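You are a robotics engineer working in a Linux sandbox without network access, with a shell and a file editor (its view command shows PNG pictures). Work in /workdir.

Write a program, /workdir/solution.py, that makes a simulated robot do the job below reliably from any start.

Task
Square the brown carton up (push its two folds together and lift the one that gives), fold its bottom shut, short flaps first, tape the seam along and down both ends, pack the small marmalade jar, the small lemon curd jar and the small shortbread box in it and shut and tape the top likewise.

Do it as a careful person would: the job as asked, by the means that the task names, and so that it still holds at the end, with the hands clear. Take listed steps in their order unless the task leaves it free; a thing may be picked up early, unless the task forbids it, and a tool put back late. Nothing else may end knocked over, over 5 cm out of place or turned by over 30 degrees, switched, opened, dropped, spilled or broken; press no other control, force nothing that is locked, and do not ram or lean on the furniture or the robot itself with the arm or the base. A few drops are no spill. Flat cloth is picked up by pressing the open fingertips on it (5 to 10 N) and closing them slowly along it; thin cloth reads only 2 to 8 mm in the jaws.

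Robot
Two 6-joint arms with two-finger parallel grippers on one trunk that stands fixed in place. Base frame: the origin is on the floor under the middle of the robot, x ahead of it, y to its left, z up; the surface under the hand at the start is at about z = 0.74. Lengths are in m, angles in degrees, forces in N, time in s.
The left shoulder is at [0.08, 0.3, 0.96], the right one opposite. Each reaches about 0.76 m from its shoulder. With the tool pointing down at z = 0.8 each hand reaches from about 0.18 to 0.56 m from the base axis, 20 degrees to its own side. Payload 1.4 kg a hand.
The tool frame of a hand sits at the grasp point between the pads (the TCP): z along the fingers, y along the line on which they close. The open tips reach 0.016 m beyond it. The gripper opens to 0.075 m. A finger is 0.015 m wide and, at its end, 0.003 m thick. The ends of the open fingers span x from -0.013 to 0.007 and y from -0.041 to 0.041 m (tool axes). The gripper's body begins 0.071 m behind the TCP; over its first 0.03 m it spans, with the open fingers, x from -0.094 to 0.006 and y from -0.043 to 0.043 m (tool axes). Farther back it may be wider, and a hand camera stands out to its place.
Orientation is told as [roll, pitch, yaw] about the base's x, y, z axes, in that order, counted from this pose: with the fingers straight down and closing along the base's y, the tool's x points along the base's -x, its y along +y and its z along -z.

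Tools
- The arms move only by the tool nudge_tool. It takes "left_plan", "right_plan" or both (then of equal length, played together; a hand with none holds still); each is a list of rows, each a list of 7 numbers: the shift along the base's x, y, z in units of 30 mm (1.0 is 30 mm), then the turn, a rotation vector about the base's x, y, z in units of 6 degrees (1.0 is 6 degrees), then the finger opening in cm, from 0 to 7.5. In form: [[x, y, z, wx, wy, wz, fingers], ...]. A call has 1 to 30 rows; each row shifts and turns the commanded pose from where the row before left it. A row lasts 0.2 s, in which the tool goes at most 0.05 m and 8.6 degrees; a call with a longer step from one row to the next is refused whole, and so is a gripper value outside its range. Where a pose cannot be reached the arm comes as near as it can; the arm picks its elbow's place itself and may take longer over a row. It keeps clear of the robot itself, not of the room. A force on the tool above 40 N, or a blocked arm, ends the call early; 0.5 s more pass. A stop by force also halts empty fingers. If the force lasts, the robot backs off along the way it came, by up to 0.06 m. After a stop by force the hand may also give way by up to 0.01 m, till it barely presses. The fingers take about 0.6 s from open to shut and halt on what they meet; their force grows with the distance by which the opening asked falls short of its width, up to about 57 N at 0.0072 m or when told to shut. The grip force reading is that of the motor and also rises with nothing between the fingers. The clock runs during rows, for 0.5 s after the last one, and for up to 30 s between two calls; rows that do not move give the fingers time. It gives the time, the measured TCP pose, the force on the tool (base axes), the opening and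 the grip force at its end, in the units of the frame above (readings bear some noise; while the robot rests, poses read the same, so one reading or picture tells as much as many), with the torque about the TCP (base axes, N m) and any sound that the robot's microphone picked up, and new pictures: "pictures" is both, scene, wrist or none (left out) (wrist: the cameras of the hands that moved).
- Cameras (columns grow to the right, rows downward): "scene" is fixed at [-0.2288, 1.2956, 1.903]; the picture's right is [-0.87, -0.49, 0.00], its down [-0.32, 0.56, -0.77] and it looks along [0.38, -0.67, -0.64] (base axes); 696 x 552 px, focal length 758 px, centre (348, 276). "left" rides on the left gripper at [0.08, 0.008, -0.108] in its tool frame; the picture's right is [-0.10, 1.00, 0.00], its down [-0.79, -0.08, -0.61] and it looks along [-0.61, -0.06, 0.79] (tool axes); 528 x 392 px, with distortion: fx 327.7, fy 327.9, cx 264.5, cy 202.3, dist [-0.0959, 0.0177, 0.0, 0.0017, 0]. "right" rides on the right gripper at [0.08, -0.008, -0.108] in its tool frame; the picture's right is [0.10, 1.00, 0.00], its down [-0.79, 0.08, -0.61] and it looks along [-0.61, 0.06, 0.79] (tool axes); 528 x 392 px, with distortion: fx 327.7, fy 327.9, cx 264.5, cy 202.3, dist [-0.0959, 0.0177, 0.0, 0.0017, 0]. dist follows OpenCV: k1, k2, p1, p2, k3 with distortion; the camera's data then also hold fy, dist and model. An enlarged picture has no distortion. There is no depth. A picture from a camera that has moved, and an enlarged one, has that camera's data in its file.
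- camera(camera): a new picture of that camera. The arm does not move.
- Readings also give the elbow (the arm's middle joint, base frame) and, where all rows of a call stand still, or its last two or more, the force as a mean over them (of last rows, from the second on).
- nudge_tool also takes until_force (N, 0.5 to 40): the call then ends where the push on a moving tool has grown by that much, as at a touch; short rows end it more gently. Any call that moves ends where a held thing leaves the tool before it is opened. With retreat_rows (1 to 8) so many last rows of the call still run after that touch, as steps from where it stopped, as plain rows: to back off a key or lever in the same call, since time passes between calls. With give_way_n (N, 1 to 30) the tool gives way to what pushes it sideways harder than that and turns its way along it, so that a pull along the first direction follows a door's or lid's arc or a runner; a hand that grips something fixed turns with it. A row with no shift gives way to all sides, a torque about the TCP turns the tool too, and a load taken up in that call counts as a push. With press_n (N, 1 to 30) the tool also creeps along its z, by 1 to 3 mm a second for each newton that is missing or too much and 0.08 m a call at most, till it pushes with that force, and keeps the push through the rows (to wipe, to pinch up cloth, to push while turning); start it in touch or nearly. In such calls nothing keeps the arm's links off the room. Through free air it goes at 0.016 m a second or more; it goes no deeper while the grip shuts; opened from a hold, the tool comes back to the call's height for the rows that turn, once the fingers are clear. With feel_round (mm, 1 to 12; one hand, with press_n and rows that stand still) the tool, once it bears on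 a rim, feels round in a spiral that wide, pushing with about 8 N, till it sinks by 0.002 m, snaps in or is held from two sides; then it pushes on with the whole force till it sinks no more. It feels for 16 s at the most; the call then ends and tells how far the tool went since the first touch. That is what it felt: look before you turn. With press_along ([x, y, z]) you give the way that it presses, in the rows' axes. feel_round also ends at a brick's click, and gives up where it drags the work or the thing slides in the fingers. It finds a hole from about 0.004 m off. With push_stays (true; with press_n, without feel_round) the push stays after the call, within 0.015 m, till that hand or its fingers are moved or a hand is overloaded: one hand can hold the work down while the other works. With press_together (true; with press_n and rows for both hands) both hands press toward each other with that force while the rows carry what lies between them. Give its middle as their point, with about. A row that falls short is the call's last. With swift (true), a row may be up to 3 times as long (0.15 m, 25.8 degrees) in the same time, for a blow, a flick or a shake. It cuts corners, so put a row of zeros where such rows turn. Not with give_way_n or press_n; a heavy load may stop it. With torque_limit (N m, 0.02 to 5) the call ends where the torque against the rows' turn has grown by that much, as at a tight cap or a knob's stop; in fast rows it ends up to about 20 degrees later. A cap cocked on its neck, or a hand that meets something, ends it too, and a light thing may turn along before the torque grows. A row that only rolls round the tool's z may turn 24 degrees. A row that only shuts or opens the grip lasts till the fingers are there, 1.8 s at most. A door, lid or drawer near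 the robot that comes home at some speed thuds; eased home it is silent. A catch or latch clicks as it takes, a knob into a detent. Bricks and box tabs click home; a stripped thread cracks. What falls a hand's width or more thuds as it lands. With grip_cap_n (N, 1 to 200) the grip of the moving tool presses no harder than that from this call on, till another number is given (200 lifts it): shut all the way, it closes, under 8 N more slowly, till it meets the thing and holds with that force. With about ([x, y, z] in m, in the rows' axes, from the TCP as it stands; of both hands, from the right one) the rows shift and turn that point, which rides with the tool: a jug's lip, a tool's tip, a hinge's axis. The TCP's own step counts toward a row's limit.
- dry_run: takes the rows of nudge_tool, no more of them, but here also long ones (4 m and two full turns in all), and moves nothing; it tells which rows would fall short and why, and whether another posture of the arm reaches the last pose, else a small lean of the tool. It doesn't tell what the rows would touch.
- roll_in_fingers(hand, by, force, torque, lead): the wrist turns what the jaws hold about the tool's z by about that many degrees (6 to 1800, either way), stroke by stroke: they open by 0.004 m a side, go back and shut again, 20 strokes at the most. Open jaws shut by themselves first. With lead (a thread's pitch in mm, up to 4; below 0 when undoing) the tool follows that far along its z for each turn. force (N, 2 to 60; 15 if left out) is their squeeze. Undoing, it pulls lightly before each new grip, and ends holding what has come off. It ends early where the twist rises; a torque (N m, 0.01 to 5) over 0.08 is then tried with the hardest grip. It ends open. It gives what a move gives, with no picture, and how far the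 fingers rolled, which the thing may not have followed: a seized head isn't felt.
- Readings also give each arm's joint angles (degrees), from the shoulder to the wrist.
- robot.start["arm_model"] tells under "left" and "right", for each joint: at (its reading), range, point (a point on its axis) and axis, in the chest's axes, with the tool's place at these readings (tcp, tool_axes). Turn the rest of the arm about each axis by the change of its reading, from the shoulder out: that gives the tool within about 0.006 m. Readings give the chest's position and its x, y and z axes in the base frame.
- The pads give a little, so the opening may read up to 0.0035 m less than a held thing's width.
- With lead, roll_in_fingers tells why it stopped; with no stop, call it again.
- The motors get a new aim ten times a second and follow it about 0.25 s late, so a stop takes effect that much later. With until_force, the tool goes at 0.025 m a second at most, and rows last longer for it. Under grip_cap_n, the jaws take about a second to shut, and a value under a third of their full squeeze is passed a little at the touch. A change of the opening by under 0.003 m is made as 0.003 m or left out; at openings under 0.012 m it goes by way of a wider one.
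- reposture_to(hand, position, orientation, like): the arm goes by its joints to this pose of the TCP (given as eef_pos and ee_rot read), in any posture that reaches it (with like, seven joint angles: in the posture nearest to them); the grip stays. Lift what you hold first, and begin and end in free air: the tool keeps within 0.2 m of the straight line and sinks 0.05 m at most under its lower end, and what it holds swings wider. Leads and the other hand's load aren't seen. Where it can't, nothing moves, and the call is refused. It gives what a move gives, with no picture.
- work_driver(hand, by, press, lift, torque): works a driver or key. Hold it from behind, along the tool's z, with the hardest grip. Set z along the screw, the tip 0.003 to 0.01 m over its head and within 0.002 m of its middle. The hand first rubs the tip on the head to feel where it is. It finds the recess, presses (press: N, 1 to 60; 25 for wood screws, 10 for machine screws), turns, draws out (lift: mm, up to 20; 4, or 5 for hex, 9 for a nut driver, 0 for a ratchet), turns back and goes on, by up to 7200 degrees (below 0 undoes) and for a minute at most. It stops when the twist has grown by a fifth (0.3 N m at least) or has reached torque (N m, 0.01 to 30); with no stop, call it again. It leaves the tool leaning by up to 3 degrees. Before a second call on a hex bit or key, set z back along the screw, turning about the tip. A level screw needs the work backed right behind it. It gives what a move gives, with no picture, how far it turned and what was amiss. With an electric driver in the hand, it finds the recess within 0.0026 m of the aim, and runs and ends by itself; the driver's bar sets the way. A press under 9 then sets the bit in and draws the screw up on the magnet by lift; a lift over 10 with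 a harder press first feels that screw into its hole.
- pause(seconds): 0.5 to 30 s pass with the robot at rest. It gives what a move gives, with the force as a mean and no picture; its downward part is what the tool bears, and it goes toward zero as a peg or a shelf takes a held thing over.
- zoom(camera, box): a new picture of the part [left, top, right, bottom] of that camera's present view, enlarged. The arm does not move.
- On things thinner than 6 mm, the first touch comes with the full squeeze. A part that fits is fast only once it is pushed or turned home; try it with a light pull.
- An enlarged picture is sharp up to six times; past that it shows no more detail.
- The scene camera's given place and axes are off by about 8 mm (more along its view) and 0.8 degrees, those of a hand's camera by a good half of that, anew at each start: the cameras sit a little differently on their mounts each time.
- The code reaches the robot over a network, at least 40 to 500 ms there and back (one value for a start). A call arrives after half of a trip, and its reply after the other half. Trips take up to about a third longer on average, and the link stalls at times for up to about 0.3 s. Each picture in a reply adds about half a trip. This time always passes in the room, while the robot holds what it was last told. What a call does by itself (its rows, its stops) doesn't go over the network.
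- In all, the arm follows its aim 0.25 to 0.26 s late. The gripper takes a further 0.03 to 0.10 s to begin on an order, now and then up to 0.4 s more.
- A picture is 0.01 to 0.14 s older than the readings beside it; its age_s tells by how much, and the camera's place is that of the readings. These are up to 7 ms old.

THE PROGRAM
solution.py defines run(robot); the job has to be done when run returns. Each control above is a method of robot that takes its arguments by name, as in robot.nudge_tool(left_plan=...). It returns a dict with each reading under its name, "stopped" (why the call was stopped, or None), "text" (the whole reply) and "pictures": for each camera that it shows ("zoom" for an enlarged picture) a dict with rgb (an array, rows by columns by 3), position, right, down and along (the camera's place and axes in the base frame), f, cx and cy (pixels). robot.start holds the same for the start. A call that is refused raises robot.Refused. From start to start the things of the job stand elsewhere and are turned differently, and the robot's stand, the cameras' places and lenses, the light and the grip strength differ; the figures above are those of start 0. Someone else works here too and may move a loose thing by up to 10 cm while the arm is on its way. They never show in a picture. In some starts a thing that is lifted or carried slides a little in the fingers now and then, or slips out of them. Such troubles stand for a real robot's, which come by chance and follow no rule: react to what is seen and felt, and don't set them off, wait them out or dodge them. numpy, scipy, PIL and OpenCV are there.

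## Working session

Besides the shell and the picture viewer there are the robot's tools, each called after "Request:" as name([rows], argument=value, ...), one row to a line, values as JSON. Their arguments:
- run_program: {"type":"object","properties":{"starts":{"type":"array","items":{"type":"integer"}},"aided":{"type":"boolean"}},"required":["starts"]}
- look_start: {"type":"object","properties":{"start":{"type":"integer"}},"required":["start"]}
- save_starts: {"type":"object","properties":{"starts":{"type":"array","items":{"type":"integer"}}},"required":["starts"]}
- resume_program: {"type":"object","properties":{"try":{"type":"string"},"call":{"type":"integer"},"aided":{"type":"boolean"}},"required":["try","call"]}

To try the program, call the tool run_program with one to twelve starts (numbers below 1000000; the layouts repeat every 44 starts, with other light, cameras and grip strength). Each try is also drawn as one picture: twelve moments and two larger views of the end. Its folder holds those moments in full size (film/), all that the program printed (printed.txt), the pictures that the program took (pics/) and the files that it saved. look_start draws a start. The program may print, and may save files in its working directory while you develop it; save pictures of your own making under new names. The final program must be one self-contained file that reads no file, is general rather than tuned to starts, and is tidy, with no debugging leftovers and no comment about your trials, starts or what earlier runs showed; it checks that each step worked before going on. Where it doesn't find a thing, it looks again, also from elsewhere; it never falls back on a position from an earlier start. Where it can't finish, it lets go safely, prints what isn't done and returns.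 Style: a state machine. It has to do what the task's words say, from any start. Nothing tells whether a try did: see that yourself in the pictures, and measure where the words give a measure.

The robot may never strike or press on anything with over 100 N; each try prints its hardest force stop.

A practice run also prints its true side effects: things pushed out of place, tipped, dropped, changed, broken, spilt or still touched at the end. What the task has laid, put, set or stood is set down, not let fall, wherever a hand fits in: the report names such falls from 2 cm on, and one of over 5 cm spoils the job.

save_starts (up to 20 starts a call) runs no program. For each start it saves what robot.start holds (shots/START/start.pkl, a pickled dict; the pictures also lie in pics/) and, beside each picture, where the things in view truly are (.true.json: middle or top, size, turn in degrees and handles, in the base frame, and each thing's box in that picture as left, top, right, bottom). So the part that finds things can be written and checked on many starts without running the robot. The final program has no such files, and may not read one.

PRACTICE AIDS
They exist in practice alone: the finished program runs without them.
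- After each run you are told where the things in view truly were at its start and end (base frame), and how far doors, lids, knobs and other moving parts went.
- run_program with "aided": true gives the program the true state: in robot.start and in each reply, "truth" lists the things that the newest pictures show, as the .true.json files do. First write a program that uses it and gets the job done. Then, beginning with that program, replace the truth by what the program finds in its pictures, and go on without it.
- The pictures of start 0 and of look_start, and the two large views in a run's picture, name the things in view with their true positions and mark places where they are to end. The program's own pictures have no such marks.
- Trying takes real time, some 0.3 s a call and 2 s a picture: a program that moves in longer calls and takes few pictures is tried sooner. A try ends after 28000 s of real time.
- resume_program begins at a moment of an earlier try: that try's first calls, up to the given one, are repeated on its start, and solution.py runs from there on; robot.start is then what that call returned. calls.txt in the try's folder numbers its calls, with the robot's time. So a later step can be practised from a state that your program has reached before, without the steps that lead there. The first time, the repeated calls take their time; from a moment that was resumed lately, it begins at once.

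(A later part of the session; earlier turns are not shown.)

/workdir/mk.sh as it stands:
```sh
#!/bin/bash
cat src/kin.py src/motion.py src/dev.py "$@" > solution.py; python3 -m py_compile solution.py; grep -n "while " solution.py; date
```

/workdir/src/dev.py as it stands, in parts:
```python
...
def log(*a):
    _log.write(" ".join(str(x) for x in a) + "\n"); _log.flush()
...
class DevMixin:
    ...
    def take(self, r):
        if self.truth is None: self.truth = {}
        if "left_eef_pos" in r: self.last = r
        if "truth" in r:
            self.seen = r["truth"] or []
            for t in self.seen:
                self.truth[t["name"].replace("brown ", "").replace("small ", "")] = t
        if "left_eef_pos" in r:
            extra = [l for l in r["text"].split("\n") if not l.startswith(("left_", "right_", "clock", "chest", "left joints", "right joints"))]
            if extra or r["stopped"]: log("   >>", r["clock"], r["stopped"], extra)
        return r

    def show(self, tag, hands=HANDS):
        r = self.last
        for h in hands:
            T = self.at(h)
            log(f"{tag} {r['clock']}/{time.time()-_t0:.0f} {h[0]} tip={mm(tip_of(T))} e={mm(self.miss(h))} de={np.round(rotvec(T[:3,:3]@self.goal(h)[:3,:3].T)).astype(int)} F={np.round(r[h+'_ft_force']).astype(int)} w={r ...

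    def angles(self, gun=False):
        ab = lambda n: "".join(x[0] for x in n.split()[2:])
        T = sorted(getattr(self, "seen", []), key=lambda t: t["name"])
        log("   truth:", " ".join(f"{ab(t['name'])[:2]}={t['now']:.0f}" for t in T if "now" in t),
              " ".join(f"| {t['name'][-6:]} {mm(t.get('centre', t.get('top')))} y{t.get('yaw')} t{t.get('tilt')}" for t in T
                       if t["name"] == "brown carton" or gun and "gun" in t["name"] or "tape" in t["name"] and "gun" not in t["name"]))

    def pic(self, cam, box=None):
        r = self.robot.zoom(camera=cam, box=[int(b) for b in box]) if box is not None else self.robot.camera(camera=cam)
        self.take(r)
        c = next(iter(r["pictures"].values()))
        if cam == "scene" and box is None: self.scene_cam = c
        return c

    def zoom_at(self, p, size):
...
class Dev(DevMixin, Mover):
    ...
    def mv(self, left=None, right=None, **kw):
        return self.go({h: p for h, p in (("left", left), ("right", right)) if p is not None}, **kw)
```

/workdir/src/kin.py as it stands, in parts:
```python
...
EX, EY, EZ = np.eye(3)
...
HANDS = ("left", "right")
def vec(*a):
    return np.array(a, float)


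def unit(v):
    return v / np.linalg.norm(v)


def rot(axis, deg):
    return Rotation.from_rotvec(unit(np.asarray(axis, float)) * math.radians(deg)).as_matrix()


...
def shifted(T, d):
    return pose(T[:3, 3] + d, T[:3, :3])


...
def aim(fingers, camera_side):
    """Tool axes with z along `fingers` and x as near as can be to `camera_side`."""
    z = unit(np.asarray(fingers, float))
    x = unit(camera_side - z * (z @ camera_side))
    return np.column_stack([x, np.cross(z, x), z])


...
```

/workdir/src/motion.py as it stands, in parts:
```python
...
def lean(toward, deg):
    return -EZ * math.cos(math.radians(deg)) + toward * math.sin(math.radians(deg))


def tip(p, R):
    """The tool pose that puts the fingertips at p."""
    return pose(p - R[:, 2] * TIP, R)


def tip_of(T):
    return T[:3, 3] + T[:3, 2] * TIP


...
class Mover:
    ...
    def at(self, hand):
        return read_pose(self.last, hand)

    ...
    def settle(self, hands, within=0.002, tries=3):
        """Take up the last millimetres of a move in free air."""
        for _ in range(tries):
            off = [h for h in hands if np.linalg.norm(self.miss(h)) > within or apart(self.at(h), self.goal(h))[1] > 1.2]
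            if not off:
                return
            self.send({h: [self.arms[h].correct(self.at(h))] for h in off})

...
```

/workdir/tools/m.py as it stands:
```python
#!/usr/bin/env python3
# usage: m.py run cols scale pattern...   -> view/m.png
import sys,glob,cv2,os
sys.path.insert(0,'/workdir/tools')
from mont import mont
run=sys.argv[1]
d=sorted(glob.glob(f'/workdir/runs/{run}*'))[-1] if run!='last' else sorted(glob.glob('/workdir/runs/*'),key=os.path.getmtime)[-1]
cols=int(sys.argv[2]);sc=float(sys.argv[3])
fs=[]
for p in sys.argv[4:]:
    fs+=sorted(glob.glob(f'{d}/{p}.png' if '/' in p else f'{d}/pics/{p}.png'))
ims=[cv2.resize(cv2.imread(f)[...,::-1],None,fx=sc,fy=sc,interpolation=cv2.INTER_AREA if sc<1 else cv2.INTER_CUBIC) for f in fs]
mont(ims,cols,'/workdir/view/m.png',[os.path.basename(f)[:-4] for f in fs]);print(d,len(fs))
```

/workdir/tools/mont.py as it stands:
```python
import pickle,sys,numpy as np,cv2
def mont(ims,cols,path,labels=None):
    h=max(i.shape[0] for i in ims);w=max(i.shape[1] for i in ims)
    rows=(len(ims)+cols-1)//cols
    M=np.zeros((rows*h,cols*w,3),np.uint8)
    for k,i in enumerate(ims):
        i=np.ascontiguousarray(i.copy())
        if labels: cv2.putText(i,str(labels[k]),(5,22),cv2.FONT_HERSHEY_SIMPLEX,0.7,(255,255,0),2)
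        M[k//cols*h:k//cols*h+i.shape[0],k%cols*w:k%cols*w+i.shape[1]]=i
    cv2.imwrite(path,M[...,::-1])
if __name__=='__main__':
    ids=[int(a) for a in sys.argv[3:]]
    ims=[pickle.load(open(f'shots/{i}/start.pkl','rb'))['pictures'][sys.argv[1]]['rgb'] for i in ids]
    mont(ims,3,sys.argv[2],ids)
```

View /workdir/view/m.png

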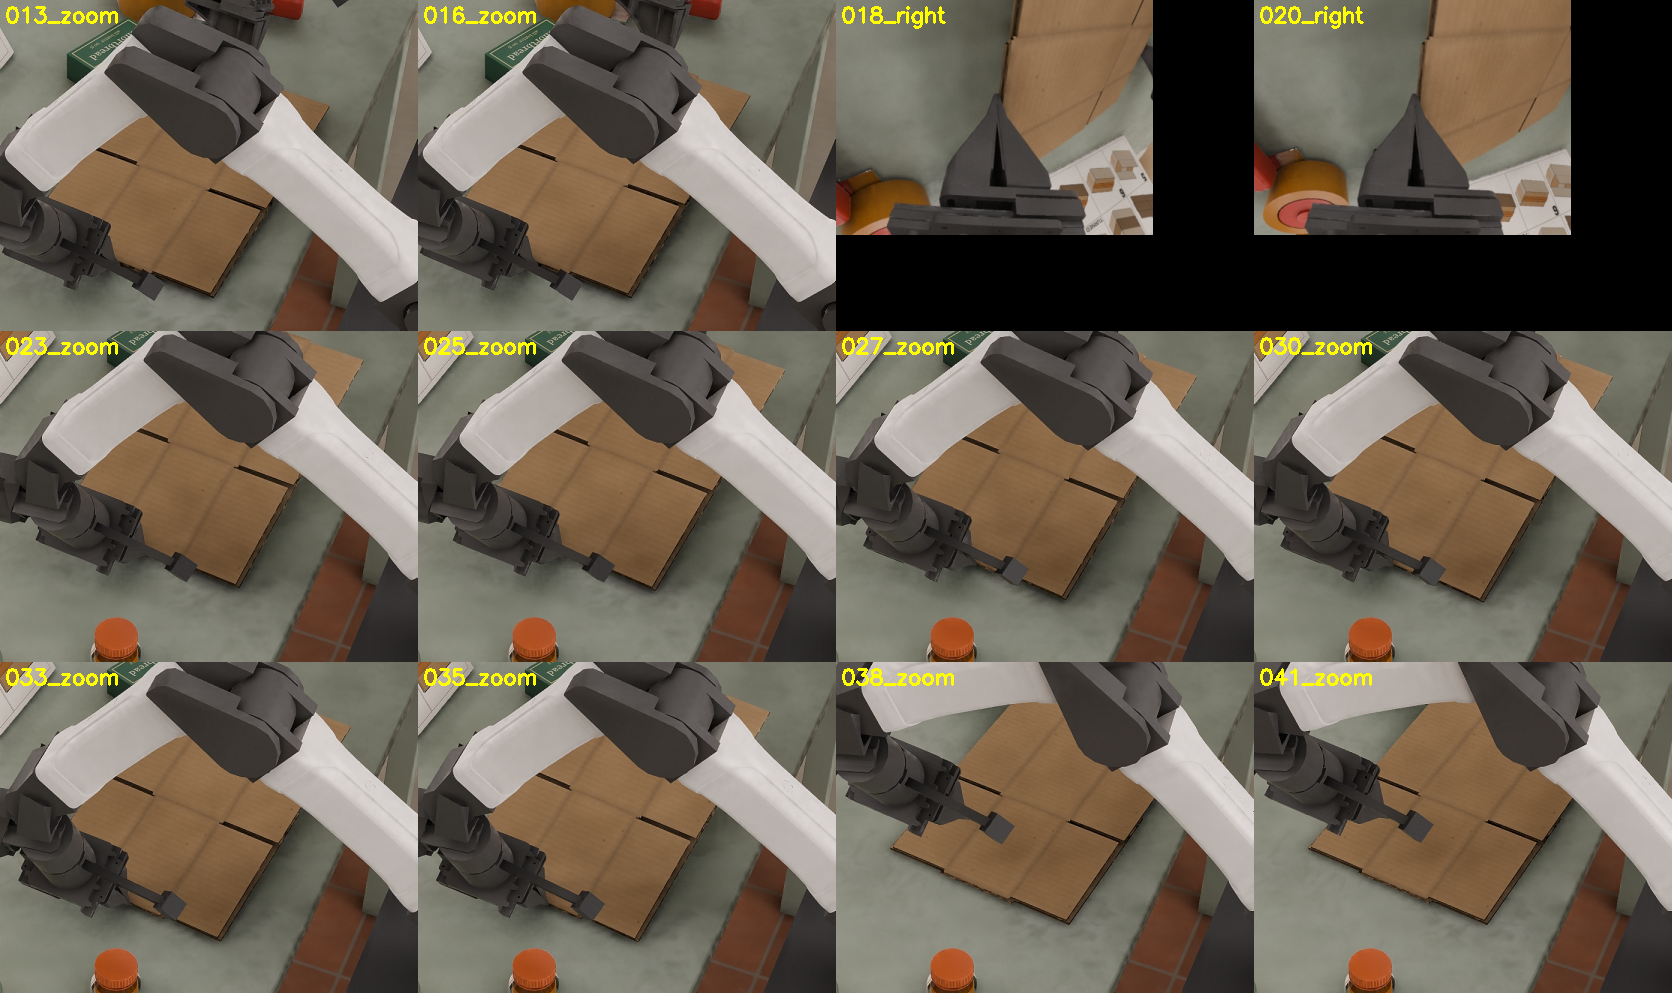

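```bash
cd /workdir; cat > exp/e7.py <<'EOF'
def run(robot):
    d=Dev(robot)
    c=d.truth['carton']; u=rot(EZ,c['yaw'])@EX; w=np.cross(EZ,u); C=vec(c['centre'][0],c['centre'][1],0.74)
    LF=C-0.1*u; H=C+0.1*u
    RL=aim(lean(u,35),-w); RR=aim(lean(-u,5),-w)
    L0=tip(LF-0.012*u+EZ*0.02,RL); R0=tip(H+0.16*u+EZ*0.02,RR)
    d.mv(left=[shifted(L0,EZ*0.1),L0],right=[shifted(R0,EZ*0.1),R0],grip=0,free=True)
    d.settle(HANDS,0.003,1)
    d.mv(left=shifted(L0,-EZ*0.028),right=shifted(R0,-EZ*0.028),step=0.008); d.show('touch')
    z={h:tip_of(d.at(h))[2] for h in HANDS}
    gap=lambda: (tip_of(d.at('right'))-tip_of(d.at('left')))@u
    L2=tip(LF-0.012*u+EZ*(z['left']-0.74),RL)
    ang=lambda: d.truth['carton left wall']['now']
    opened=False
    for beta,up,wide,Fs in ((5,0.006,0,(12,20,30)),(35,0.007,0,(12,20,30))):
        RR=aim(lean(-u,beta),-w)
        R1=tip(H+0.16*u+EZ*(z['right']-0.74+up),RR)
        d.mv(left=(L2,-EZ*8),right=[shifted(R1,EZ*0.01),R1],step=0.01); d.settle(['right'],0.001,3); d.show('set')
        R2=shifted(R1,-u*0.030)
        d.mv(right=R2,step=0.006); d.settle(['right'],0.001,2); d.show('in'); d.pic('right',[150,80,380,250])
        def arc(th,r=0.14): return shifted(R2,u*(r*math.cos(math.radians(th))-0.14)+EZ*r*math.sin(math.radians(th)))
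        for F in Fs:
            d.mv(left=(L2,u*(F-6)-EZ*8),right=(R2,-u*F)); d.show(f'F{F}'); log('gap',gap())
            d.mv(right=(arc(8),-u*F),step=0.006); d.show('lift'); log('gap',gap()); d.zoom_at(H,0.5); d.angles()
            if ang()>5: opened=True; break
            d.mv(right=(R2,-u*F),step=0.006)
        if opened: break
        d.mv(left=(L2,-EZ*8),right=R2)
    if not opened: return
    d.mv(left=(L2,u*6-EZ*8),right=(arc(16),-u*12),step=0.006); d.show('16'); d.pic('right'); d.angles()
    d.mv(left=(L2,-EZ*8),right=[(arc(24),-u*6),(arc(32),-u*3)],step=0.008); d.show('32'); d.pic('right'); d.angles()
    RR2=aim(lean(-u,30),-w)
    def arc2(th,r=0.14): return tip(tip_of(arc(th,r)),RR2)
    d.mv(right=[arc(42,0.135),arc2(52,0.128),arc2(62,0.12)],step=0.012); d.show('62'); d.pic('right'); d.angles()
    last=62
    for top in (90,105,120):
        d.mv(right=[arc2(a,0.12) for a in np.linspace(last,top,4)[1:]],step=0.012); d.show(f'{top}'); d.zoom_at(C,0.5); d.angles()
        d.mv(right=[arc2(a,0.12) for a in np.linspace(top,62,4)[1:]],step=0.012); d.show(f'back'); d.zoom_at(C,0.5); d.angles()
    d.mv(left=[shifted(L2,-u*0.02+EZ*0.02),shifted(L2,-u*0.06+EZ*0.15)],right=[shifted(arc2(62,0.12),u*0.05),shifted(arc2(62,0.12),u*0.1+EZ*0.05)])
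    d.zoom_at(C,0.5); d.angles()
    robot.pause(seconds=10)
    d.zoom_at(C,0.5); d.angles()
EOF
./mk.sh exp/e7.py
```

```text
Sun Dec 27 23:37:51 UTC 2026
```

Request:
run_program(starts=[17], aided=true)

```text
start 17: the program ran to its end; ended at 57 s after 44 calls; force stops 0; side effects: gr carton back is still touched; picture: runs/017_start17/film.png
truly, at the start (base frame, m): brown carton middle [0.421, 0.073, 0.742], turned -95.0 degrees; small marmalade jar middle [0.397, 0.376, 0.771], turned 36.0 degrees; brown carton inside top [0.382, 0.076, 0.813], turned -95.0 degrees; small lemon curd jar middle [0.524, 0.442, 0.771], turned 104.0 degrees; small shortbread box middle [0.574, -0.13, 0.76], turned 68.0 degrees; brown carton back bottom flap middle [0.329, -0.06, 0.751], turned to 0.0 degrees (shut 90.0, open 0.0); brown carton left bottom flap middle [0.346, 0.109, 0.748], turned to 0.0 degrees (shut 90.0, open 0.0); brown carton back wall middle [0.41, -0.067, 0.751], turned to 178.0 degrees (shut 90.0, open 0.0); brown carton front bottom flap middle [0.34, 0.079, 0.742], turned to 0.0 degrees (shut 90.0, open 0.0); brown carton left wall middle [0.424, 0.103, 0.748], turned to 2.0 degrees (shut 90.0, open 0.0); brown carton back top flap middle [0.491, -0.073, 0.751], turned to 0.0 degrees (shut 90.0, open 0.0); brown carton left top flap middle [0.501, 0.097, 0.748], turned to 0.0 degrees (shut 90.0, open 0.0); brown carton front top flap middle [0.502, 0.066, 0.742], turned to 0.0 degrees (shut 90.0, open 0.0); red tape gun middle [0.532, -0.289, 0.769], turned 3.0 degrees
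truly, at the end (base frame, m): brown carton middle [0.43, 0.077, 0.743], turned -103.0 degrees; small marmalade jar middle [0.397, 0.376, 0.771], turned 36.0 degrees; brown carton inside top [0.392, 0.085, 0.815], turned -103.0 degrees; small lemon curd jar middle [0.524, 0.442, 0.771], turned 104.0 degrees; small shortbread box middle [0.574, -0.13, 0.76], turned 68.0 degrees; brown carton right wall middle [0.391, -0.089, 0.743], turned to 2.0 degrees (shut 90.0, open 0.0); brown carton right top flap middle [0.466, -0.106, 0.743], turned to 0.1 degrees (shut 90.0, open 0.0); brown carton left wall middle [0.437, 0.106, 0.75], turned to 2.0 degrees (shut 90.0, open 0.0); brown carton back wall middle [0.398, -0.059, 0.75], turned to 178.0 degrees (shut 90.0, open 0.0); brown carton back top flap middle [0.477, -0.078, 0.75], turned to 0.1 degrees (shut 90.0, open 0.0); brown carton left bottom flap middle [0.362, 0.124, 0.75], turned to 0.0 degrees (shut 90.0, open 0.0); brown carton front bottom flap middle [0.351, 0.096, 0.743], turned to -0.0 degrees (shut 90.0, open 0.0); brown carton left top flap middle [0.513, 0.088, 0.75], turned to 0.0 degrees (shut 90.0, open 0.0); brown carton back bottom flap middle [0.319, -0.04, 0.75], turned to 0.0 degrees (shut 90.0, open 0.0); brown carton front top flap middle [0.509, 0.058, 0.744], turned to 0.1 degrees (shut 90.0, open 0.0); red tape gun middle [0.532, -0.289, 0.769], turned 3.0 degrees
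truly, parts that move: brown carton back bottom flap turns from 90 (shut) to 0 (open) degrees: 0 at the start, 0 to 0 on the way, 0 at the end; brown carton left bottom flap turns from 90 (shut) to 0 (open) degrees: 0 at the start, 0 to 0 on the way, 0 at the end; brown carton back wall turns from 90 (shut) to 0 (open) degrees: 178 at the start, 178 to 178 on the way, 178 at the end; brown carton front bottom flap turns from 90 (shut) to 0 (open) degrees: 0 at the start, 0 to 0 on the way, -0 at the end; brown carton left wall turns from 90 (shut) to 0 (open) degrees: 2 at the start, 2 to 2 on the way, 2 at the end; brown carton back top flap turns from 90 (shut) to 0 (open) degrees: 0 at the start, 0 to 0.1 on the way, 0.1 at the end; brown carton left top flap turns from 90 (shut) to 0 (open) degrees: 0 at the start, 0 to 0 on the way, 0 at the end; brown carton front top flap turns from 90 (shut) to 0 (open) degrees: 0 at the start, 0 to 0.1 on the way, 0.1 at the end
```

```bash
cd /workdir; ./L; python3 tools/m.py last 5 0.5 '0[1-9]*'
```

```text
touch 5.4/5 l tip=[434 186 742] e=[ 3  2 10] de=[-1  0  1] F=[-4  0  9] w=0.0
touch 5.4/5 r tip=[ 407 -185  738] e=[8 1 6] de=[ 0 -2  0] F=[1 1 9] w=0.0
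set 9.7/10 l tip=[433 187 741] e=[2 2 0] de=[0 0 1] F=[5 0 5] w=0.0
set 9.7/10 r tip=[ 396 -189  743] e=[-2 -3 -1] de=[0 0 0] F=[ 7  3 -3] w=0.0
in 13.2/14 l tip=[433 187 741] e=[2 2 0] de=[ 0 -1  1] F=[ 4 -1  6] w=0.0
in 13.2/14 r tip=[ 401 -157  743] e=[ 0 -1 -1] de=[0 0 0] F=[ 7  0 -1] w=0.0
F12 14.9/17 l tip=[432 184 742] e=[ 1 -1  1] de=[0 0 1] F=[2 5 4] w=0.0
F12 14.9/17 r tip=[ 403 -148  744] e=[2 8 0] de=[ 2 -1  1] F=[  6 -10  -3] w=0.0
gap 0.3329198351350609
lift 16.4/19 l tip=[432 184 742] e=[ 1 -1  1] de=[0 0 1] F=[2 5 6] w=0.0
lift 16.4/19 r tip=[ 401 -148  760] e=[ 0  7 -4] de=[2 0 0] F=[ -1 -12  -6] w=0.0
gap 0.3325049488541382
   truth: bb=0 bt=0 bw=178 fb=0 ft=0 lb=0 lt=0 lw=2 | carton [423  86 748] y-96.0 t1
F20 19.4/24 l tip=[431 182 743] e=[ 0 -3  2] de=[-1  0  1] F=[ 6 11  5] w=0.0
F20 19.4/24 r tip=[ 403 -146  747] e=[ 2 10  2] de=[ 2 -1  1] F=[ -3 -18   3] w=0.0
gap 0.32862654488059395
lift 20.9/26 l tip=[431 182 743] e=[ 0 -3  2] de=[-1  0  1] F=[ 6 11  4] w=0.0
lift 20.9/26 r tip=[ 403 -145  757] e=[ 2 10 -7] de=[2 0 0] F=[ -3 -21  -6] w=0.0
gap 0.32761385869562987
   truth: bb=0 bt=0 bw=178 fb=-0 ft=0 lb=0 lt=0 lw=2 | carton [424  87 747] y-95.0 t0
F30 24.3/33 l tip=[430 179 744] e=[-1 -6  3] de=[-1  0  1] F=[ 2 21  5] w=0.0
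F30 24.3/33 r tip=[ 405 -142  748] e=[ 4 14  4] de=[ 3 -1  1] F=[ -3 -27   4] w=0.0
gap 0.32200618718802854
   >> 26.3 stopped in row 4 (right hand): the arm was blocked (hand on something outside); the commanded pose is now the measured one ['stops so far: 1', 'stopped in row 4 (right hand): the arm was blocked (hand on something outside); the commanded pose is now the measured one']
lift 26.3/36 l tip=[432 184 743] e=[2 0 2] de=[0 0 1] F=[-1  0  0] w=0.0
lift 26.3/36 r tip=[ 403 -150  756] e=[0 0 0] de=[0 0 0] F=[ 2 -1 -1] w=0.0
gap 0.33517735144271515
   truth: bb=0 bt=0 bw=178 fb=-0 ft=0 lb=0 lt=0 lw=2 | carton [424  87 744] y-95.0 t1
   >> 29.2 None ['stops so far: 1']
   >> 31.9 None ['stops so far: 1']
   >> 34.2 None ['stops so far: 1']
   >> 35.1 None ['stops so far: 1']
   >> 36.0 None ['stops so far: 1']
set 36.0/51 l tip=[436 194 740] e=[ 5  9 -2] de=[ 1 -1  2] F=[  4 -12   8] w=0.0
set 36.0/51 r tip=[ 399 -186  745] e=[1 0 0] de=[0 0 0] F=[-6  2  2] w=0.0
   >> 37.7 None ['stops so far: 1']
   >> 38.5 None ['stops so far: 1']
   >> 39.4 None ['stops so far: 1']
in 39.4/56 l tip=[436 195 740] e=[ 5 11 -2] de=[ 2 -1  2] F=[  3 -12   9] w=0.0
in 39.4/56 r tip=[ 396 -154  745] e=[-5  2  0] de=[1 1 0] F=[0 3 5] w=0.0
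   >> 41.4 None ['stops so far: 1']
F12 41.4/59 l tip=[436 194 740] e=[ 5  9 -1] de=[ 1 -1  2] F=[ 3 -8  6] w=0.0
F12 41.4/59 r tip=[ 387 -121  761] e=[-14  35  16] de=[8 2 2] F=[-3 -3  4] w=0.0
gap 0.3181512000269195
   >> 42.9 None ['stops so far: 1']
lift 42.9/61 l tip=[436 194 740] e=[ 5  9 -1] de=[ 1 -1  2] F=[ 2 -8  5] w=0.0
lift 42.9/61 r tip=[ 400 -111  780] e=[-1 43 15] de=[9 1 1] F=[ 0 -1 -6] w=0.0
gap 0.30729300878063126
   truth: bb=0 bt=0 bw=178 fb=-0 ft=0 lb=0 lt=0 lw=2 | carton [430  77 742] y-103.0 t0
   >> 44.8 None ['stops so far: 1']
   >> 46.1 None ['stops so far: 1']
F20 46.1/64 l tip=[435 192 742] e=[4 8 0] de=[ 1 -1  2] F=[ 1 -2  3] w=0.0
F20 46.1/64 r tip=[405 -92 779] e=[ 4 65 34] de=[15 -3  4] F=[ 0 -2  2] w=0.0
gap 0.28521063403643715
   >> 47.5 None ['stops so far: 1']
lift 47.5/65 l tip=[435 192 742] e=[4 8 0] de=[ 1 -1  2] F=[ 2 -2  4] w=0.0
lift 47.5/65 r tip=[405 -85 798] e=[ 4 70 34] de=[16 -2  3] F=[-1 -2 -6] w=0.0
gap 0.27827901018505047
   truth: bb=0 bt=0 bw=178 fb=-0 ft=0 lb=0 lt=0 lw=2 | carton [430  77 742] y-103.0 t0
   >> 49.3 None ['stops so far: 1']
   >> 50.8 None ['stops so far: 1']
F30 50.8/69 l tip=[433 187 743] e=[2 3 2] de=[1 0 1] F=[-4  2  2] w=0.0
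F30 50.8/69 r tip=[398 -63 805] e=[-3 93 59] de=[23 -3  7] F=[-3 -2  4] w=0.0
gap 0.25224180609965646
   >> 52.2 None ['stops so far: 1']
lift 52.2/70 l tip=[432 186 744] e=[2 1 2] de=[0 0 1] F=[-4  0  1] w=0.0
lift 52.2/70 r tip=[400 -54 825] e=[ -1 101  60] de=[24 -1  7] F=[-1 -2 -5] w=0.0
gap 0.24195259158546312
   truth: bb=0 bt=0 bw=178 fb=-0 ft=0 lb=0 lt=0 lw=2 | carton [430  77 742] y-103.0 t0
   >> 54.0 None ['stops so far: 1']
   >> 56.7 None ['stops so far: 1']
/workdir/runs/017_start17 8
```

View /workdir/view/m.png

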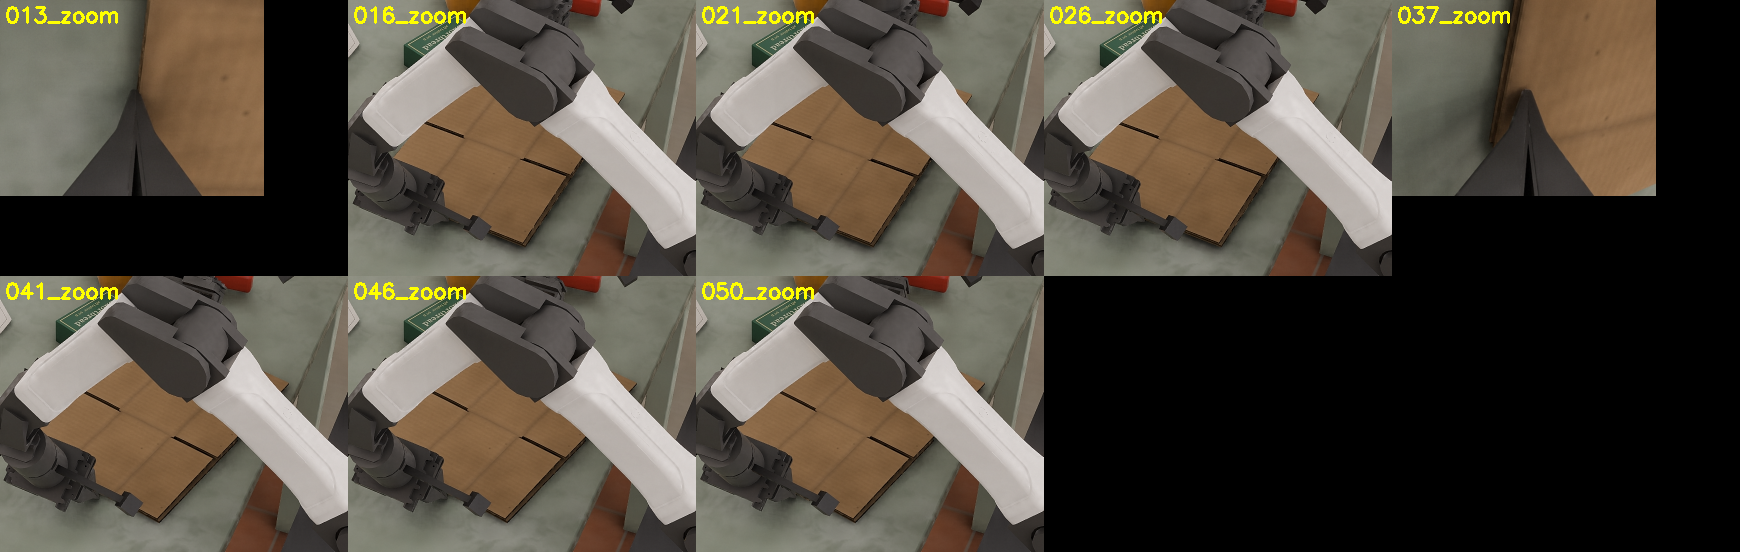

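```bash
cd /workdir; sed -i 's/if not l.startswith(("left_", "right_", "clock", "chest", "left joints", "right joints"))/if not l.startswith(("left_", "right_", "clock", "chest", "left joints", "right joints", "stops so far"))/' src/dev.py; cat > exp/e7.py <<'EOF'
def run(robot):
    d=Dev(robot)
    c=d.truth['carton']; u=rot(EZ,c['yaw'])@EX; w=np.cross(EZ,u); C=vec(c['centre'][0],c['centre'][1],0.74)
    LF=C-0.1*u; H=C+0.1*u
    RL=aim(lean(u,38),-w); RR=aim(lean(-u,35),-w)
    L0=tip(LF-0.012*u+EZ*0.02,RL); R0=tip(H+0.16*u+EZ*0.02,RR)
    d.mv(left=[shifted(L0,EZ*0.1),L0],right=[shifted(R0,EZ*0.1),R0],grip=0,free=True)
    d.settle(HANDS,0.003,1)
    d.mv(left=shifted(L0,-EZ*0.028),right=shifted(R0,-EZ*0.028),step=0.008); d.show('touch')
    z={h:tip_of(d.at(h))[2] for h in HANDS}
    gap=lambda: (tip_of(d.at('right'))-tip_of(d.at('left')))@u
    L2=tip(LF-0.012*u+EZ*(z['left']-0.74),RL)
    ang=lambda: d.truth['carton left wall']['now']
    opened=False
    R1=tip(H+0.16*u+EZ*(z['right']-0.74+0.005),RR)
    d.mv(left=(L2,-EZ*8),right=R1,step=0.01); d.show('set')
    d.mv(right=shifted(R1,-u*0.036),step=0.006); d.show('in'); d.pic('right',[150,80,380,250])
    s=(tip_of(d.at('right'))-tip_of(R1))@u
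    R2=shifted(R1,u*(s+0.006)-EZ*0.002)
    d.mv(right=R2,grip=0.9,rest=3); d.mv(right=(R2,-EZ*4)); d.show('down'); d.pic('right',[150,80,380,250])
    R2=shifted(R2,-u*0.004)
    def arc(th,r=0.14): return shifted(R2,u*(r*math.cos(math.radians(th))-0.14)+EZ*r*math.sin(math.radians(th)))
    for F in (12,18,25):
        d.mv(left=(L2,u*(F-6)-EZ*8),right=(R2,-u*F-EZ*2)); d.show(f'F{F}'); log('gap',gap()); d.pic('right',[150,80,380,250])
        d.mv(right=(arc(10),-u*F),step=0.006); d.show('lift'); log('gap',gap()); d.pic('right'); d.angles()
        if ang()>5: opened=True; break
        d.mv(right=(R2,-u*F),step=0.006)
    if not opened: return
    d.mv(left=(L2,u*6-EZ*8),right=(arc(18),-u*12),step=0.006); d.show('16'); d.pic('right'); d.angles()
    d.mv(left=(L2,-EZ*8),right=[(arc(25),-u*6),(arc(32),-u*3)],step=0.008); d.show('32'); d.pic('right'); d.angles()
    d.mv(right=[arc(42,0.135),arc(52,0.128),arc(62,0.12)],step=0.012,grip=0); d.show('62'); d.pic('right'); d.angles()
    last=62
    for top in (90,105,120):
        d.mv(right=[arc(a,0.12) for a in np.linspace(last,top,4)[1:]],step=0.012); d.show(f'{top}'); d.zoom_at(C,0.5); d.angles()
        d.mv(right=[arc(a,0.12) for a in np.linspace(top,62,4)[1:]],step=0.012); d.show(f'back'); d.zoom_at(C,0.5); d.angles()
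    d.mv(left=[shifted(L2,-u*0.02+EZ*0.02),shifted(L2,-u*0.06+EZ*0.15)],right=[shifted(arc(62,0.12),u*0.05),shifted(arc(62,0.12),u*0.1+EZ*0.05)])
    d.zoom_at(C,0.5); d.angles()
    robot.pause(seconds=10)
    d.zoom_at(C,0.5); d.angles()
EOF
./mk.sh exp/e7.py
```

```text
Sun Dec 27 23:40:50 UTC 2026
```

Request:
run_program(starts=[17], aided=true)

```text
start 17: the program ran to its end; ended at 57 s after 40 calls; force stops 0; side effects: none; picture: runs/018_start17/film.png
truly, at the start (base frame, m): brown carton middle [0.421, 0.073, 0.742], turned -95.0 degrees; small marmalade jar middle [0.397, 0.376, 0.771], turned 36.0 degrees; brown carton inside top [0.382, 0.076, 0.813], turned -95.0 degrees; small lemon curd jar middle [0.524, 0.442, 0.771], turned 104.0 degrees; small shortbread box middle [0.574, -0.13, 0.76], turned 68.0 degrees; brown carton back bottom flap middle [0.329, -0.06, 0.751], turned to 0.0 degrees (shut 90.0, open 0.0); brown carton left bottom flap middle [0.346, 0.109, 0.748], turned to 0.0 degrees (shut 90.0, open 0.0); brown carton back wall middle [0.41, -0.067, 0.751], turned to 178.0 degrees (shut 90.0, open 0.0); brown carton front bottom flap middle [0.34, 0.079, 0.742], turned to 0.0 degrees (shut 90.0, open 0.0); brown carton left wall middle [0.424, 0.103, 0.748], turned to 2.0 degrees (shut 90.0, open 0.0); brown carton back top flap middle [0.491, -0.073, 0.751], turned to 0.0 degrees (shut 90.0, open 0.0); brown carton left top flap middle [0.501, 0.097, 0.748], turned to 0.0 degrees (shut 90.0, open 0.0); brown carton front top flap middle [0.502, 0.066, 0.742], turned to 0.0 degrees (shut 90.0, open 0.0); red tape gun middle [0.532, -0.289, 0.769], turned 3.0 degrees
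truly, at the end (base frame, m): brown carton middle [0.428, 0.093, 0.742], turned -95.0 degrees; small marmalade jar middle [0.397, 0.376, 0.771], turned 36.0 degrees; brown carton inside top [0.389, 0.097, 0.814], turned -95.0 degrees; small lemon curd jar middle [0.524, 0.442, 0.771], turned 104.0 degrees; small shortbread box middle [0.574, -0.13, 0.76], turned 68.0 degrees; brown carton right wall middle [0.413, -0.077, 0.745], turned to 2.4 degrees (shut 90.0, open 0.0); brown carton left wall middle [0.431, 0.123, 0.749], turned to 2.4 degrees (shut 90.0, open 0.0); brown carton back wall middle [0.415, -0.046, 0.751], turned to 177.6 degrees (shut 90.0, open 0.0); brown carton right bottom flap middle [0.336, -0.069, 0.745], turned to -0.0 degrees (shut 90.0, open 0.0); brown carton right top flap middle [0.49, -0.083, 0.745], turned to 0.0 degrees (shut 90.0, open 0.0); brown carton left bottom flap middle [0.354, 0.13, 0.749], turned to 0.0 degrees (shut 90.0, open 0.0); brown carton left top flap middle [0.508, 0.116, 0.749], turned to 0.0 degrees (shut 90.0, open 0.0); brown carton back bottom flap middle [0.334, -0.039, 0.751], turned to 0.0 degrees (shut 90.0, open 0.0); brown carton back top flap middle [0.496, -0.054, 0.751], turned to 0.0 degrees (shut 90.0, open 0.0); red tape gun middle [0.532, -0.289, 0.769], turned 3.0 degrees; brown carton front bottom flap middle [0.347, 0.1, 0.742], turned to -0.0 degrees (shut 90.0, open 0.0)
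truly, parts that move: brown carton back bottom flap turns from 90 (shut) to 0 (open) degrees: 0 at the start, 0 to 0 on the way, 0 at the end; brown carton left bottom flap turns from 90 (shut) to 0 (open) degrees: 0 at the start, 0 to 0 on the way, 0 at the end; brown carton back wall turns from 90 (shut) to 0 (open) degrees: 178 at the start, 157.2 to 178 on the way, 177.6 at the end; brown carton front bottom flap turns from 90 (shut) to 0 (open) degrees: 0 at the start, 0 to 0 on the way, -0 at the end; brown carton left wall turns from 90 (shut) to 0 (open) degrees: 2 at the start, 2 to 22.8 on the way, 2.4 at the end; brown carton back top flap turns from 90 (shut) to 0 (open) degrees: 0 at the start, 0 to 0 on the way, 0 at the end; brown carton left top flap turns from 90 (shut) to 0 (open) degrees: 0 at the start, 0 to 0 on the way, 0 at the end; brown carton front top flap turns from 90 (shut) to 0 (open) degrees: 0 at the start, 0 to 0.2 on the way, 0.1 at the end
```

```bash
cd /workdir; ./L; python3 tools/m.py last 5 0.5 '0[1-9]*'
```

```text
touch 5.4/5 l tip=[436 186 742] e=[ 5  2 10] de=[0 0 1] F=[-11   0  10] w=0.0
touch 5.4/5 r tip=[ 403 -185  737] e=[4 1 5] de=[ 0 -1  0] F=[-1 -2  7] w=0.0
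set 6.7/8 l tip=[435 187 742] e=[5 3 0] de=[0 0 1] F=[-2 -1  3] w=0.0
set 6.7/8 r tip=[ 398 -186  738] e=[ 0  0 -4] de=[0 0 0] F=[ 8 -3 -5] w=0.0
in 8.6/10 l tip=[435 187 742] e=[5 3 0] de=[0 0 1] F=[-2 -1  4] w=0.0
in 8.6/10 r tip=[ 398 -152  738] e=[-3 -2 -4] de=[0 1 0] F=[-5 -2  2] w=0.0
down 11.4/14 l tip=[436 192 741] e=[6 8 0] de=[2 0 1] F=[-2  0  5] w=0.0
down 11.4/14 r tip=[ 399 -155  740] e=[-2  3  1] de=[1 0 1] F=[0 4 6] w=9.9
F12 13.3/18 l tip=[435 190 742] e=[5 5 0] de=[1 0 1] F=[-1  5  4] w=0.0
F12 13.3/18 r tip=[ 400 -146  742] e=[-1  8  2] de=[2 0 0] F=[  0 -12   4] w=9.5
gap 0.33801217923946136
lift 15.3/22 l tip=[435 190 742] e=[5 5 0] de=[1 0 1] F=[-3  6  5] w=0.0
lift 15.3/22 r tip=[ 402 -145  766] e=[1 8 2] de=[2 1 0] F=[ -2 -11  -5] w=9.2
gap 0.33651212690473736
   truth: bb=0 bt=0 bw=178 fb=0 ft=0 lb=0 lt=0 lw=2 rb=-0 rt=-0 rw=2 | carton [428  92 748] y-95.0 t4
F18 18.6/29 l tip=[435 190 743] e=[5 5 1] de=[2 0 1] F=[ 0 12  5] w=0.0
F18 18.6/29 r tip=[ 402 -144  745] e=[ 1 11  6] de=[ 3 -1  1] F=[  0 -13   4] w=9.2
gap 0.3348496519347441
lift 20.5/33 l tip=[435 190 743] e=[5 5 1] de=[2 0 1] F=[ 0 12  6] w=0.0
lift 20.5/33 r tip=[ 403 -139  771] e=[ 2 14  7] de=[4 0 0] F=[ -3 -16  -4] w=9.2
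gap 0.3304043802651563
   truth: bb=0 bt=0 bw=166 fb=0 ft=0 lb=0 lt=0 lw=14 rb=-0 rt=-0 rw=14 | carton [429  94 742] y-95.0 t0
16 22.2/37 l tip=[436 192 743] e=[5 7 1] de=[2 0 1] F=[2 6 4] w=0.0
16 22.2/37 r tip=[ 404 -133  792] e=[ 2 15  9] de=[5 0 0] F=[ -2 -11  -4] w=9.5
   truth: bb=0 bt=0 bw=157 fb=0 ft=0 lb=0 lt=0 lw=23 rb=-0 rt=-0 rw=23 | carton [429  94 742] y-95.0 t0
32 24.4/41 l tip=[436 194 741] e=[6 9 0] de=[2 0 1] F=[2 1 5] w=0.0
32 24.4/41 r tip=[ 403 -134  809] e=[ 0 -1 -4] de=[0 0 0] F=[-1 -4 -5] w=9.9
   truth: bb=0 bt=0 bw=161 fb=0 ft=0 lb=0 lt=0 lw=19 rb=-0 rt=-0 rw=19 | carton [428  94 749] y-95.0 t4
62 26.7/44 l tip=[436 194 741] e=[6 9 0] de=[2 0 1] F=[2 1 6] w=0.0
62 26.7/44 r tip=[407 -71 840] e=[-2  0 -6] de=[0 0 0] F=[-6 -3  0] w=0.0
   truth: bb=0 bt=0 bw=178 fb=-0 ft=0 lb=0 lt=0 lw=2 rb=-0 rt=0 rw=2 | carton [428  93 742] y-95.0 t0
90 28.8/47 l tip=[436 194 741] e=[6 9 0] de=[2 0 1] F=[1 1 5] w=0.0
90 28.8/47 r tip=[413 -15 862] e=[0 0 2] de=[0 0 0] F=[-10  -5   0] w=0.0
   truth: bb=0 bt=0 bw=178 fb=-0 ft=0 lb=0 lt=0 lw=2 rb=-0 rt=0 rw=2 | carton [428  93 742] y-95.0 t0
back 31.0/50 l tip=[436 194 741] e=[6 9 0] de=[2 0 1] F=[2 1 6] w=0.0
back 31.0/50 r tip=[409 -71 839] e=[ 1  0 -7] de=[0 1 0] F=[10  3 -2] w=0.0
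   truth: bb=0 bt=0 bw=178 fb=-0 ft=0 lb=0 lt=0 lw=2 rb=-0 rt=0 rw=2 | carton [428  93 742] y-95.0 t0
105 33.7/54 l tip=[436 194 741] e=[6 9 0] de=[3 0 1] F=[2 1 4] w=0.0
105 33.7/54 r tip=[417  17 858] e=[1 1 2] de=[ 0 -1  0] F=[-10  -5   1] w=0.0
   truth: bb=0 bt=0 bw=178 fb=-0 ft=0 lb=0 lt=0 lw=2 rb=-0 rt=0 rw=2 | carton [428  93 742] y-95.0 t0
back 36.5/57 l tip=[436 194 741] e=[6 9 0] de=[3 0 1] F=[2 0 5] w=0.0
back 36.5/57 r tip=[406 -70 839] e=[-2  1 -7] de=[0 1 0] F=[10  3 -1] w=0.0
   truth: bb=0 bt=0 bw=178 fb=-0 ft=0 lb=0 lt=0 lw=2 rb=-0 rt=0 rw=2 | carton [428  93 742] y-95.0 t0
120 39.8/61 l tip=[436 194 741] e=[6 9 0] de=[3 0 1] F=[2 1 5] w=0.0
120 39.8/61 r tip=[421  45 846] e=[2 1 2] de=[0 0 0] F=[-10  -7   1] w=0.0
   truth: bb=0 bt=0 bw=178 fb=-0 ft=0 lb=0 lt=0 lw=2 rb=-0 rt=0 rw=2 | carton [428  93 742] y-95.0 t0
back 43.2/66 l tip=[436 194 741] e=[6 9 0] de=[3 0 1] F=[1 1 5] w=0.0
back 43.2/66 r tip=[407 -70 841] e=[-1  1 -5] de=[0 1 0] F=[10  4 -2] w=0.0
   truth: bb=0 bt=0 bw=178 fb=-0 ft=0 lb=0 lt=0 lw=2 rb=-0 rt=0 rw=2 | carton [428  93 742] y-95.0 t0
   truth: bb=0 bt=0 bw=178 fb=-0 lb=0 lt=0 lw=2 rb=-0 rt=0 rw=2 | carton [428  93 742] y-95.0 t0
   truth: bb=0 bt=0 bw=178 fb=-0 lb=0 lt=0 lw=2 rb=-0 rt=0 rw=2 | carton [428  93 742] y-95.0 t0
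/workdir/runs/018_start17 16
```

View /workdir/view/m.png

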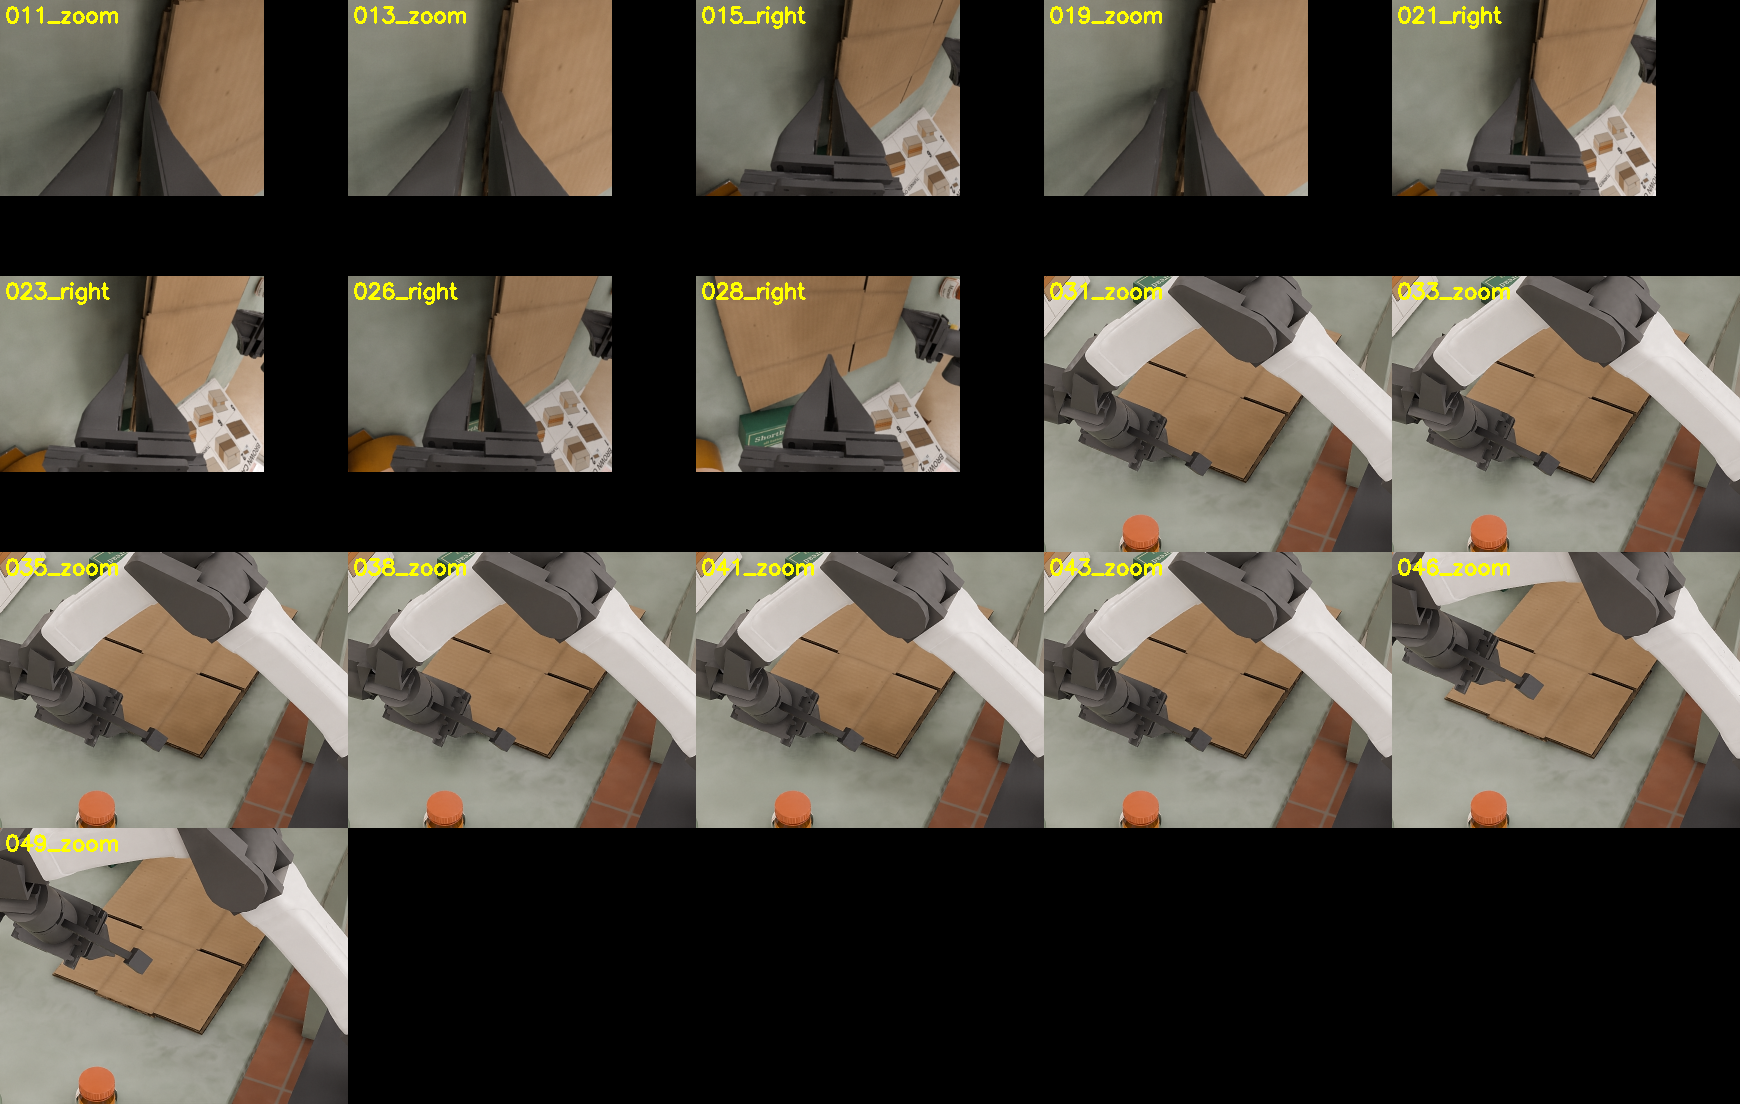

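```bash
cd /workdir
cat > exp/e8.py <<'EOF'
def run(robot):
    d=Dev(robot)
    c=d.truth['carton']; u=rot(EZ,c['yaw'])@EX; w=np.cross(EZ,u); C=vec(c['centre'][0],c['centre'][1],0.74)
    LF=C-0.1*u; H=C+0.1*u
    RL=aim(lean(u,48),-w); RR=aim(lean(-u,35),-w)
    L0=tip(LF-0.012*u+EZ*0.02,RL); R0=tip(H+0.16*u+EZ*0.02,RR)
    d.mv(left=[shifted(L0,EZ*0.1),L0],right=[shifted(R0,EZ*0.1),R0],grip=0,free=True)
    d.settle(HANDS,0.003,1)
    d.mv(left=shifted(L0,-EZ*0.028),right=shifted(R0,-EZ*0.028),step=0.008); d.show('touch')
    z={h:tip_of(d.at(h))[2] for h in HANDS}
    L2=tip(LF-0.012*u+EZ*(z['left']-0.74),RL)
    ang=lambda: d.truth['carton left wall']['now']
    R1=tip(H+0.16*u+EZ*(z['right']-0.74+0.005),RR)
    d.mv(left=(L2,-EZ*8),right=R1,step=0.01); d.show('set')
    d.mv(right=shifted(R1,-u*0.036),step=0.006); d.show('in')
    s=(tip_of(d.at('right'))-tip_of(R1))@u
    R2=shifted(R1,u*(s+0.006)-EZ*0.002)
    d.mv(right=R2,grip=0.8,rest=3); d.mv(right=(R2,-EZ*4)); d.show('down')
    d.mv(left=(L2,u*3-EZ*8),right=(shifted(R2,-u*0.004),-u*9-EZ*2)); d.show('F9')
    R2=shifted(R2,u*((tip_of(d.at('right'))-tip_of(R2))@u+0.002))
    def arc(th,F,r=0.14):
        b=u*r*math.cos(math.radians(th))+EZ*r*math.sin(math.radians(th))
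        return shifted(R2,b-u*0.14-EZ*0.005),-unit(b+0.2*u)*F
    F=25
    d.mv(left=(L2,u*(F-4)-EZ*8),right=(R2,-u*F-EZ*2)); d.show(f'F{F}'); d.pic('right',[150,80,380,250])
    d.mv(right=arc(12,F),step=0.006); d.show('lift'); d.pic('right'); d.angles()
    if ang()<5: return
    d.mv(left=[(L2,u*10-EZ*8),(L2,u*6-EZ*8)],right=[arc(20,14),arc(30,9)],step=0.008); d.show('30'); d.pic('right'); d.angles()
    d.mv(left=(L2,u*3-EZ*8),right=[arc(40,7),arc(50,6),arc(60,6)],step=0.012); d.show('60'); d.pic('right'); d.angles()
    d.mv(right=[arc(70,6),arc(80,6),arc(88,6)],step=0.012); d.show('88'); d.pic('right'); d.zoom_at(C,0.5); d.angles()
    d.mv(right=[arc(88,0),arc(80,0),arc(70,0),arc(60,0)],step=0.012); d.show('back'); d.pic('right'); d.zoom_at(C,0.5); d.angles()
    d.mv(right=[shifted(arc(60,0)[0],u*0.05),shifted(arc(60,0)[0],u*0.1)],step=0.012); d.show('back'); d.pic('right'); d.zoom_at(C,0.5); d.angles()
    robot.pause(seconds=10)
    d.zoom_at(C,0.5); d.angles()
EOF
./mk.sh exp/e8.py
```

```text
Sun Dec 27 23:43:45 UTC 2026
```

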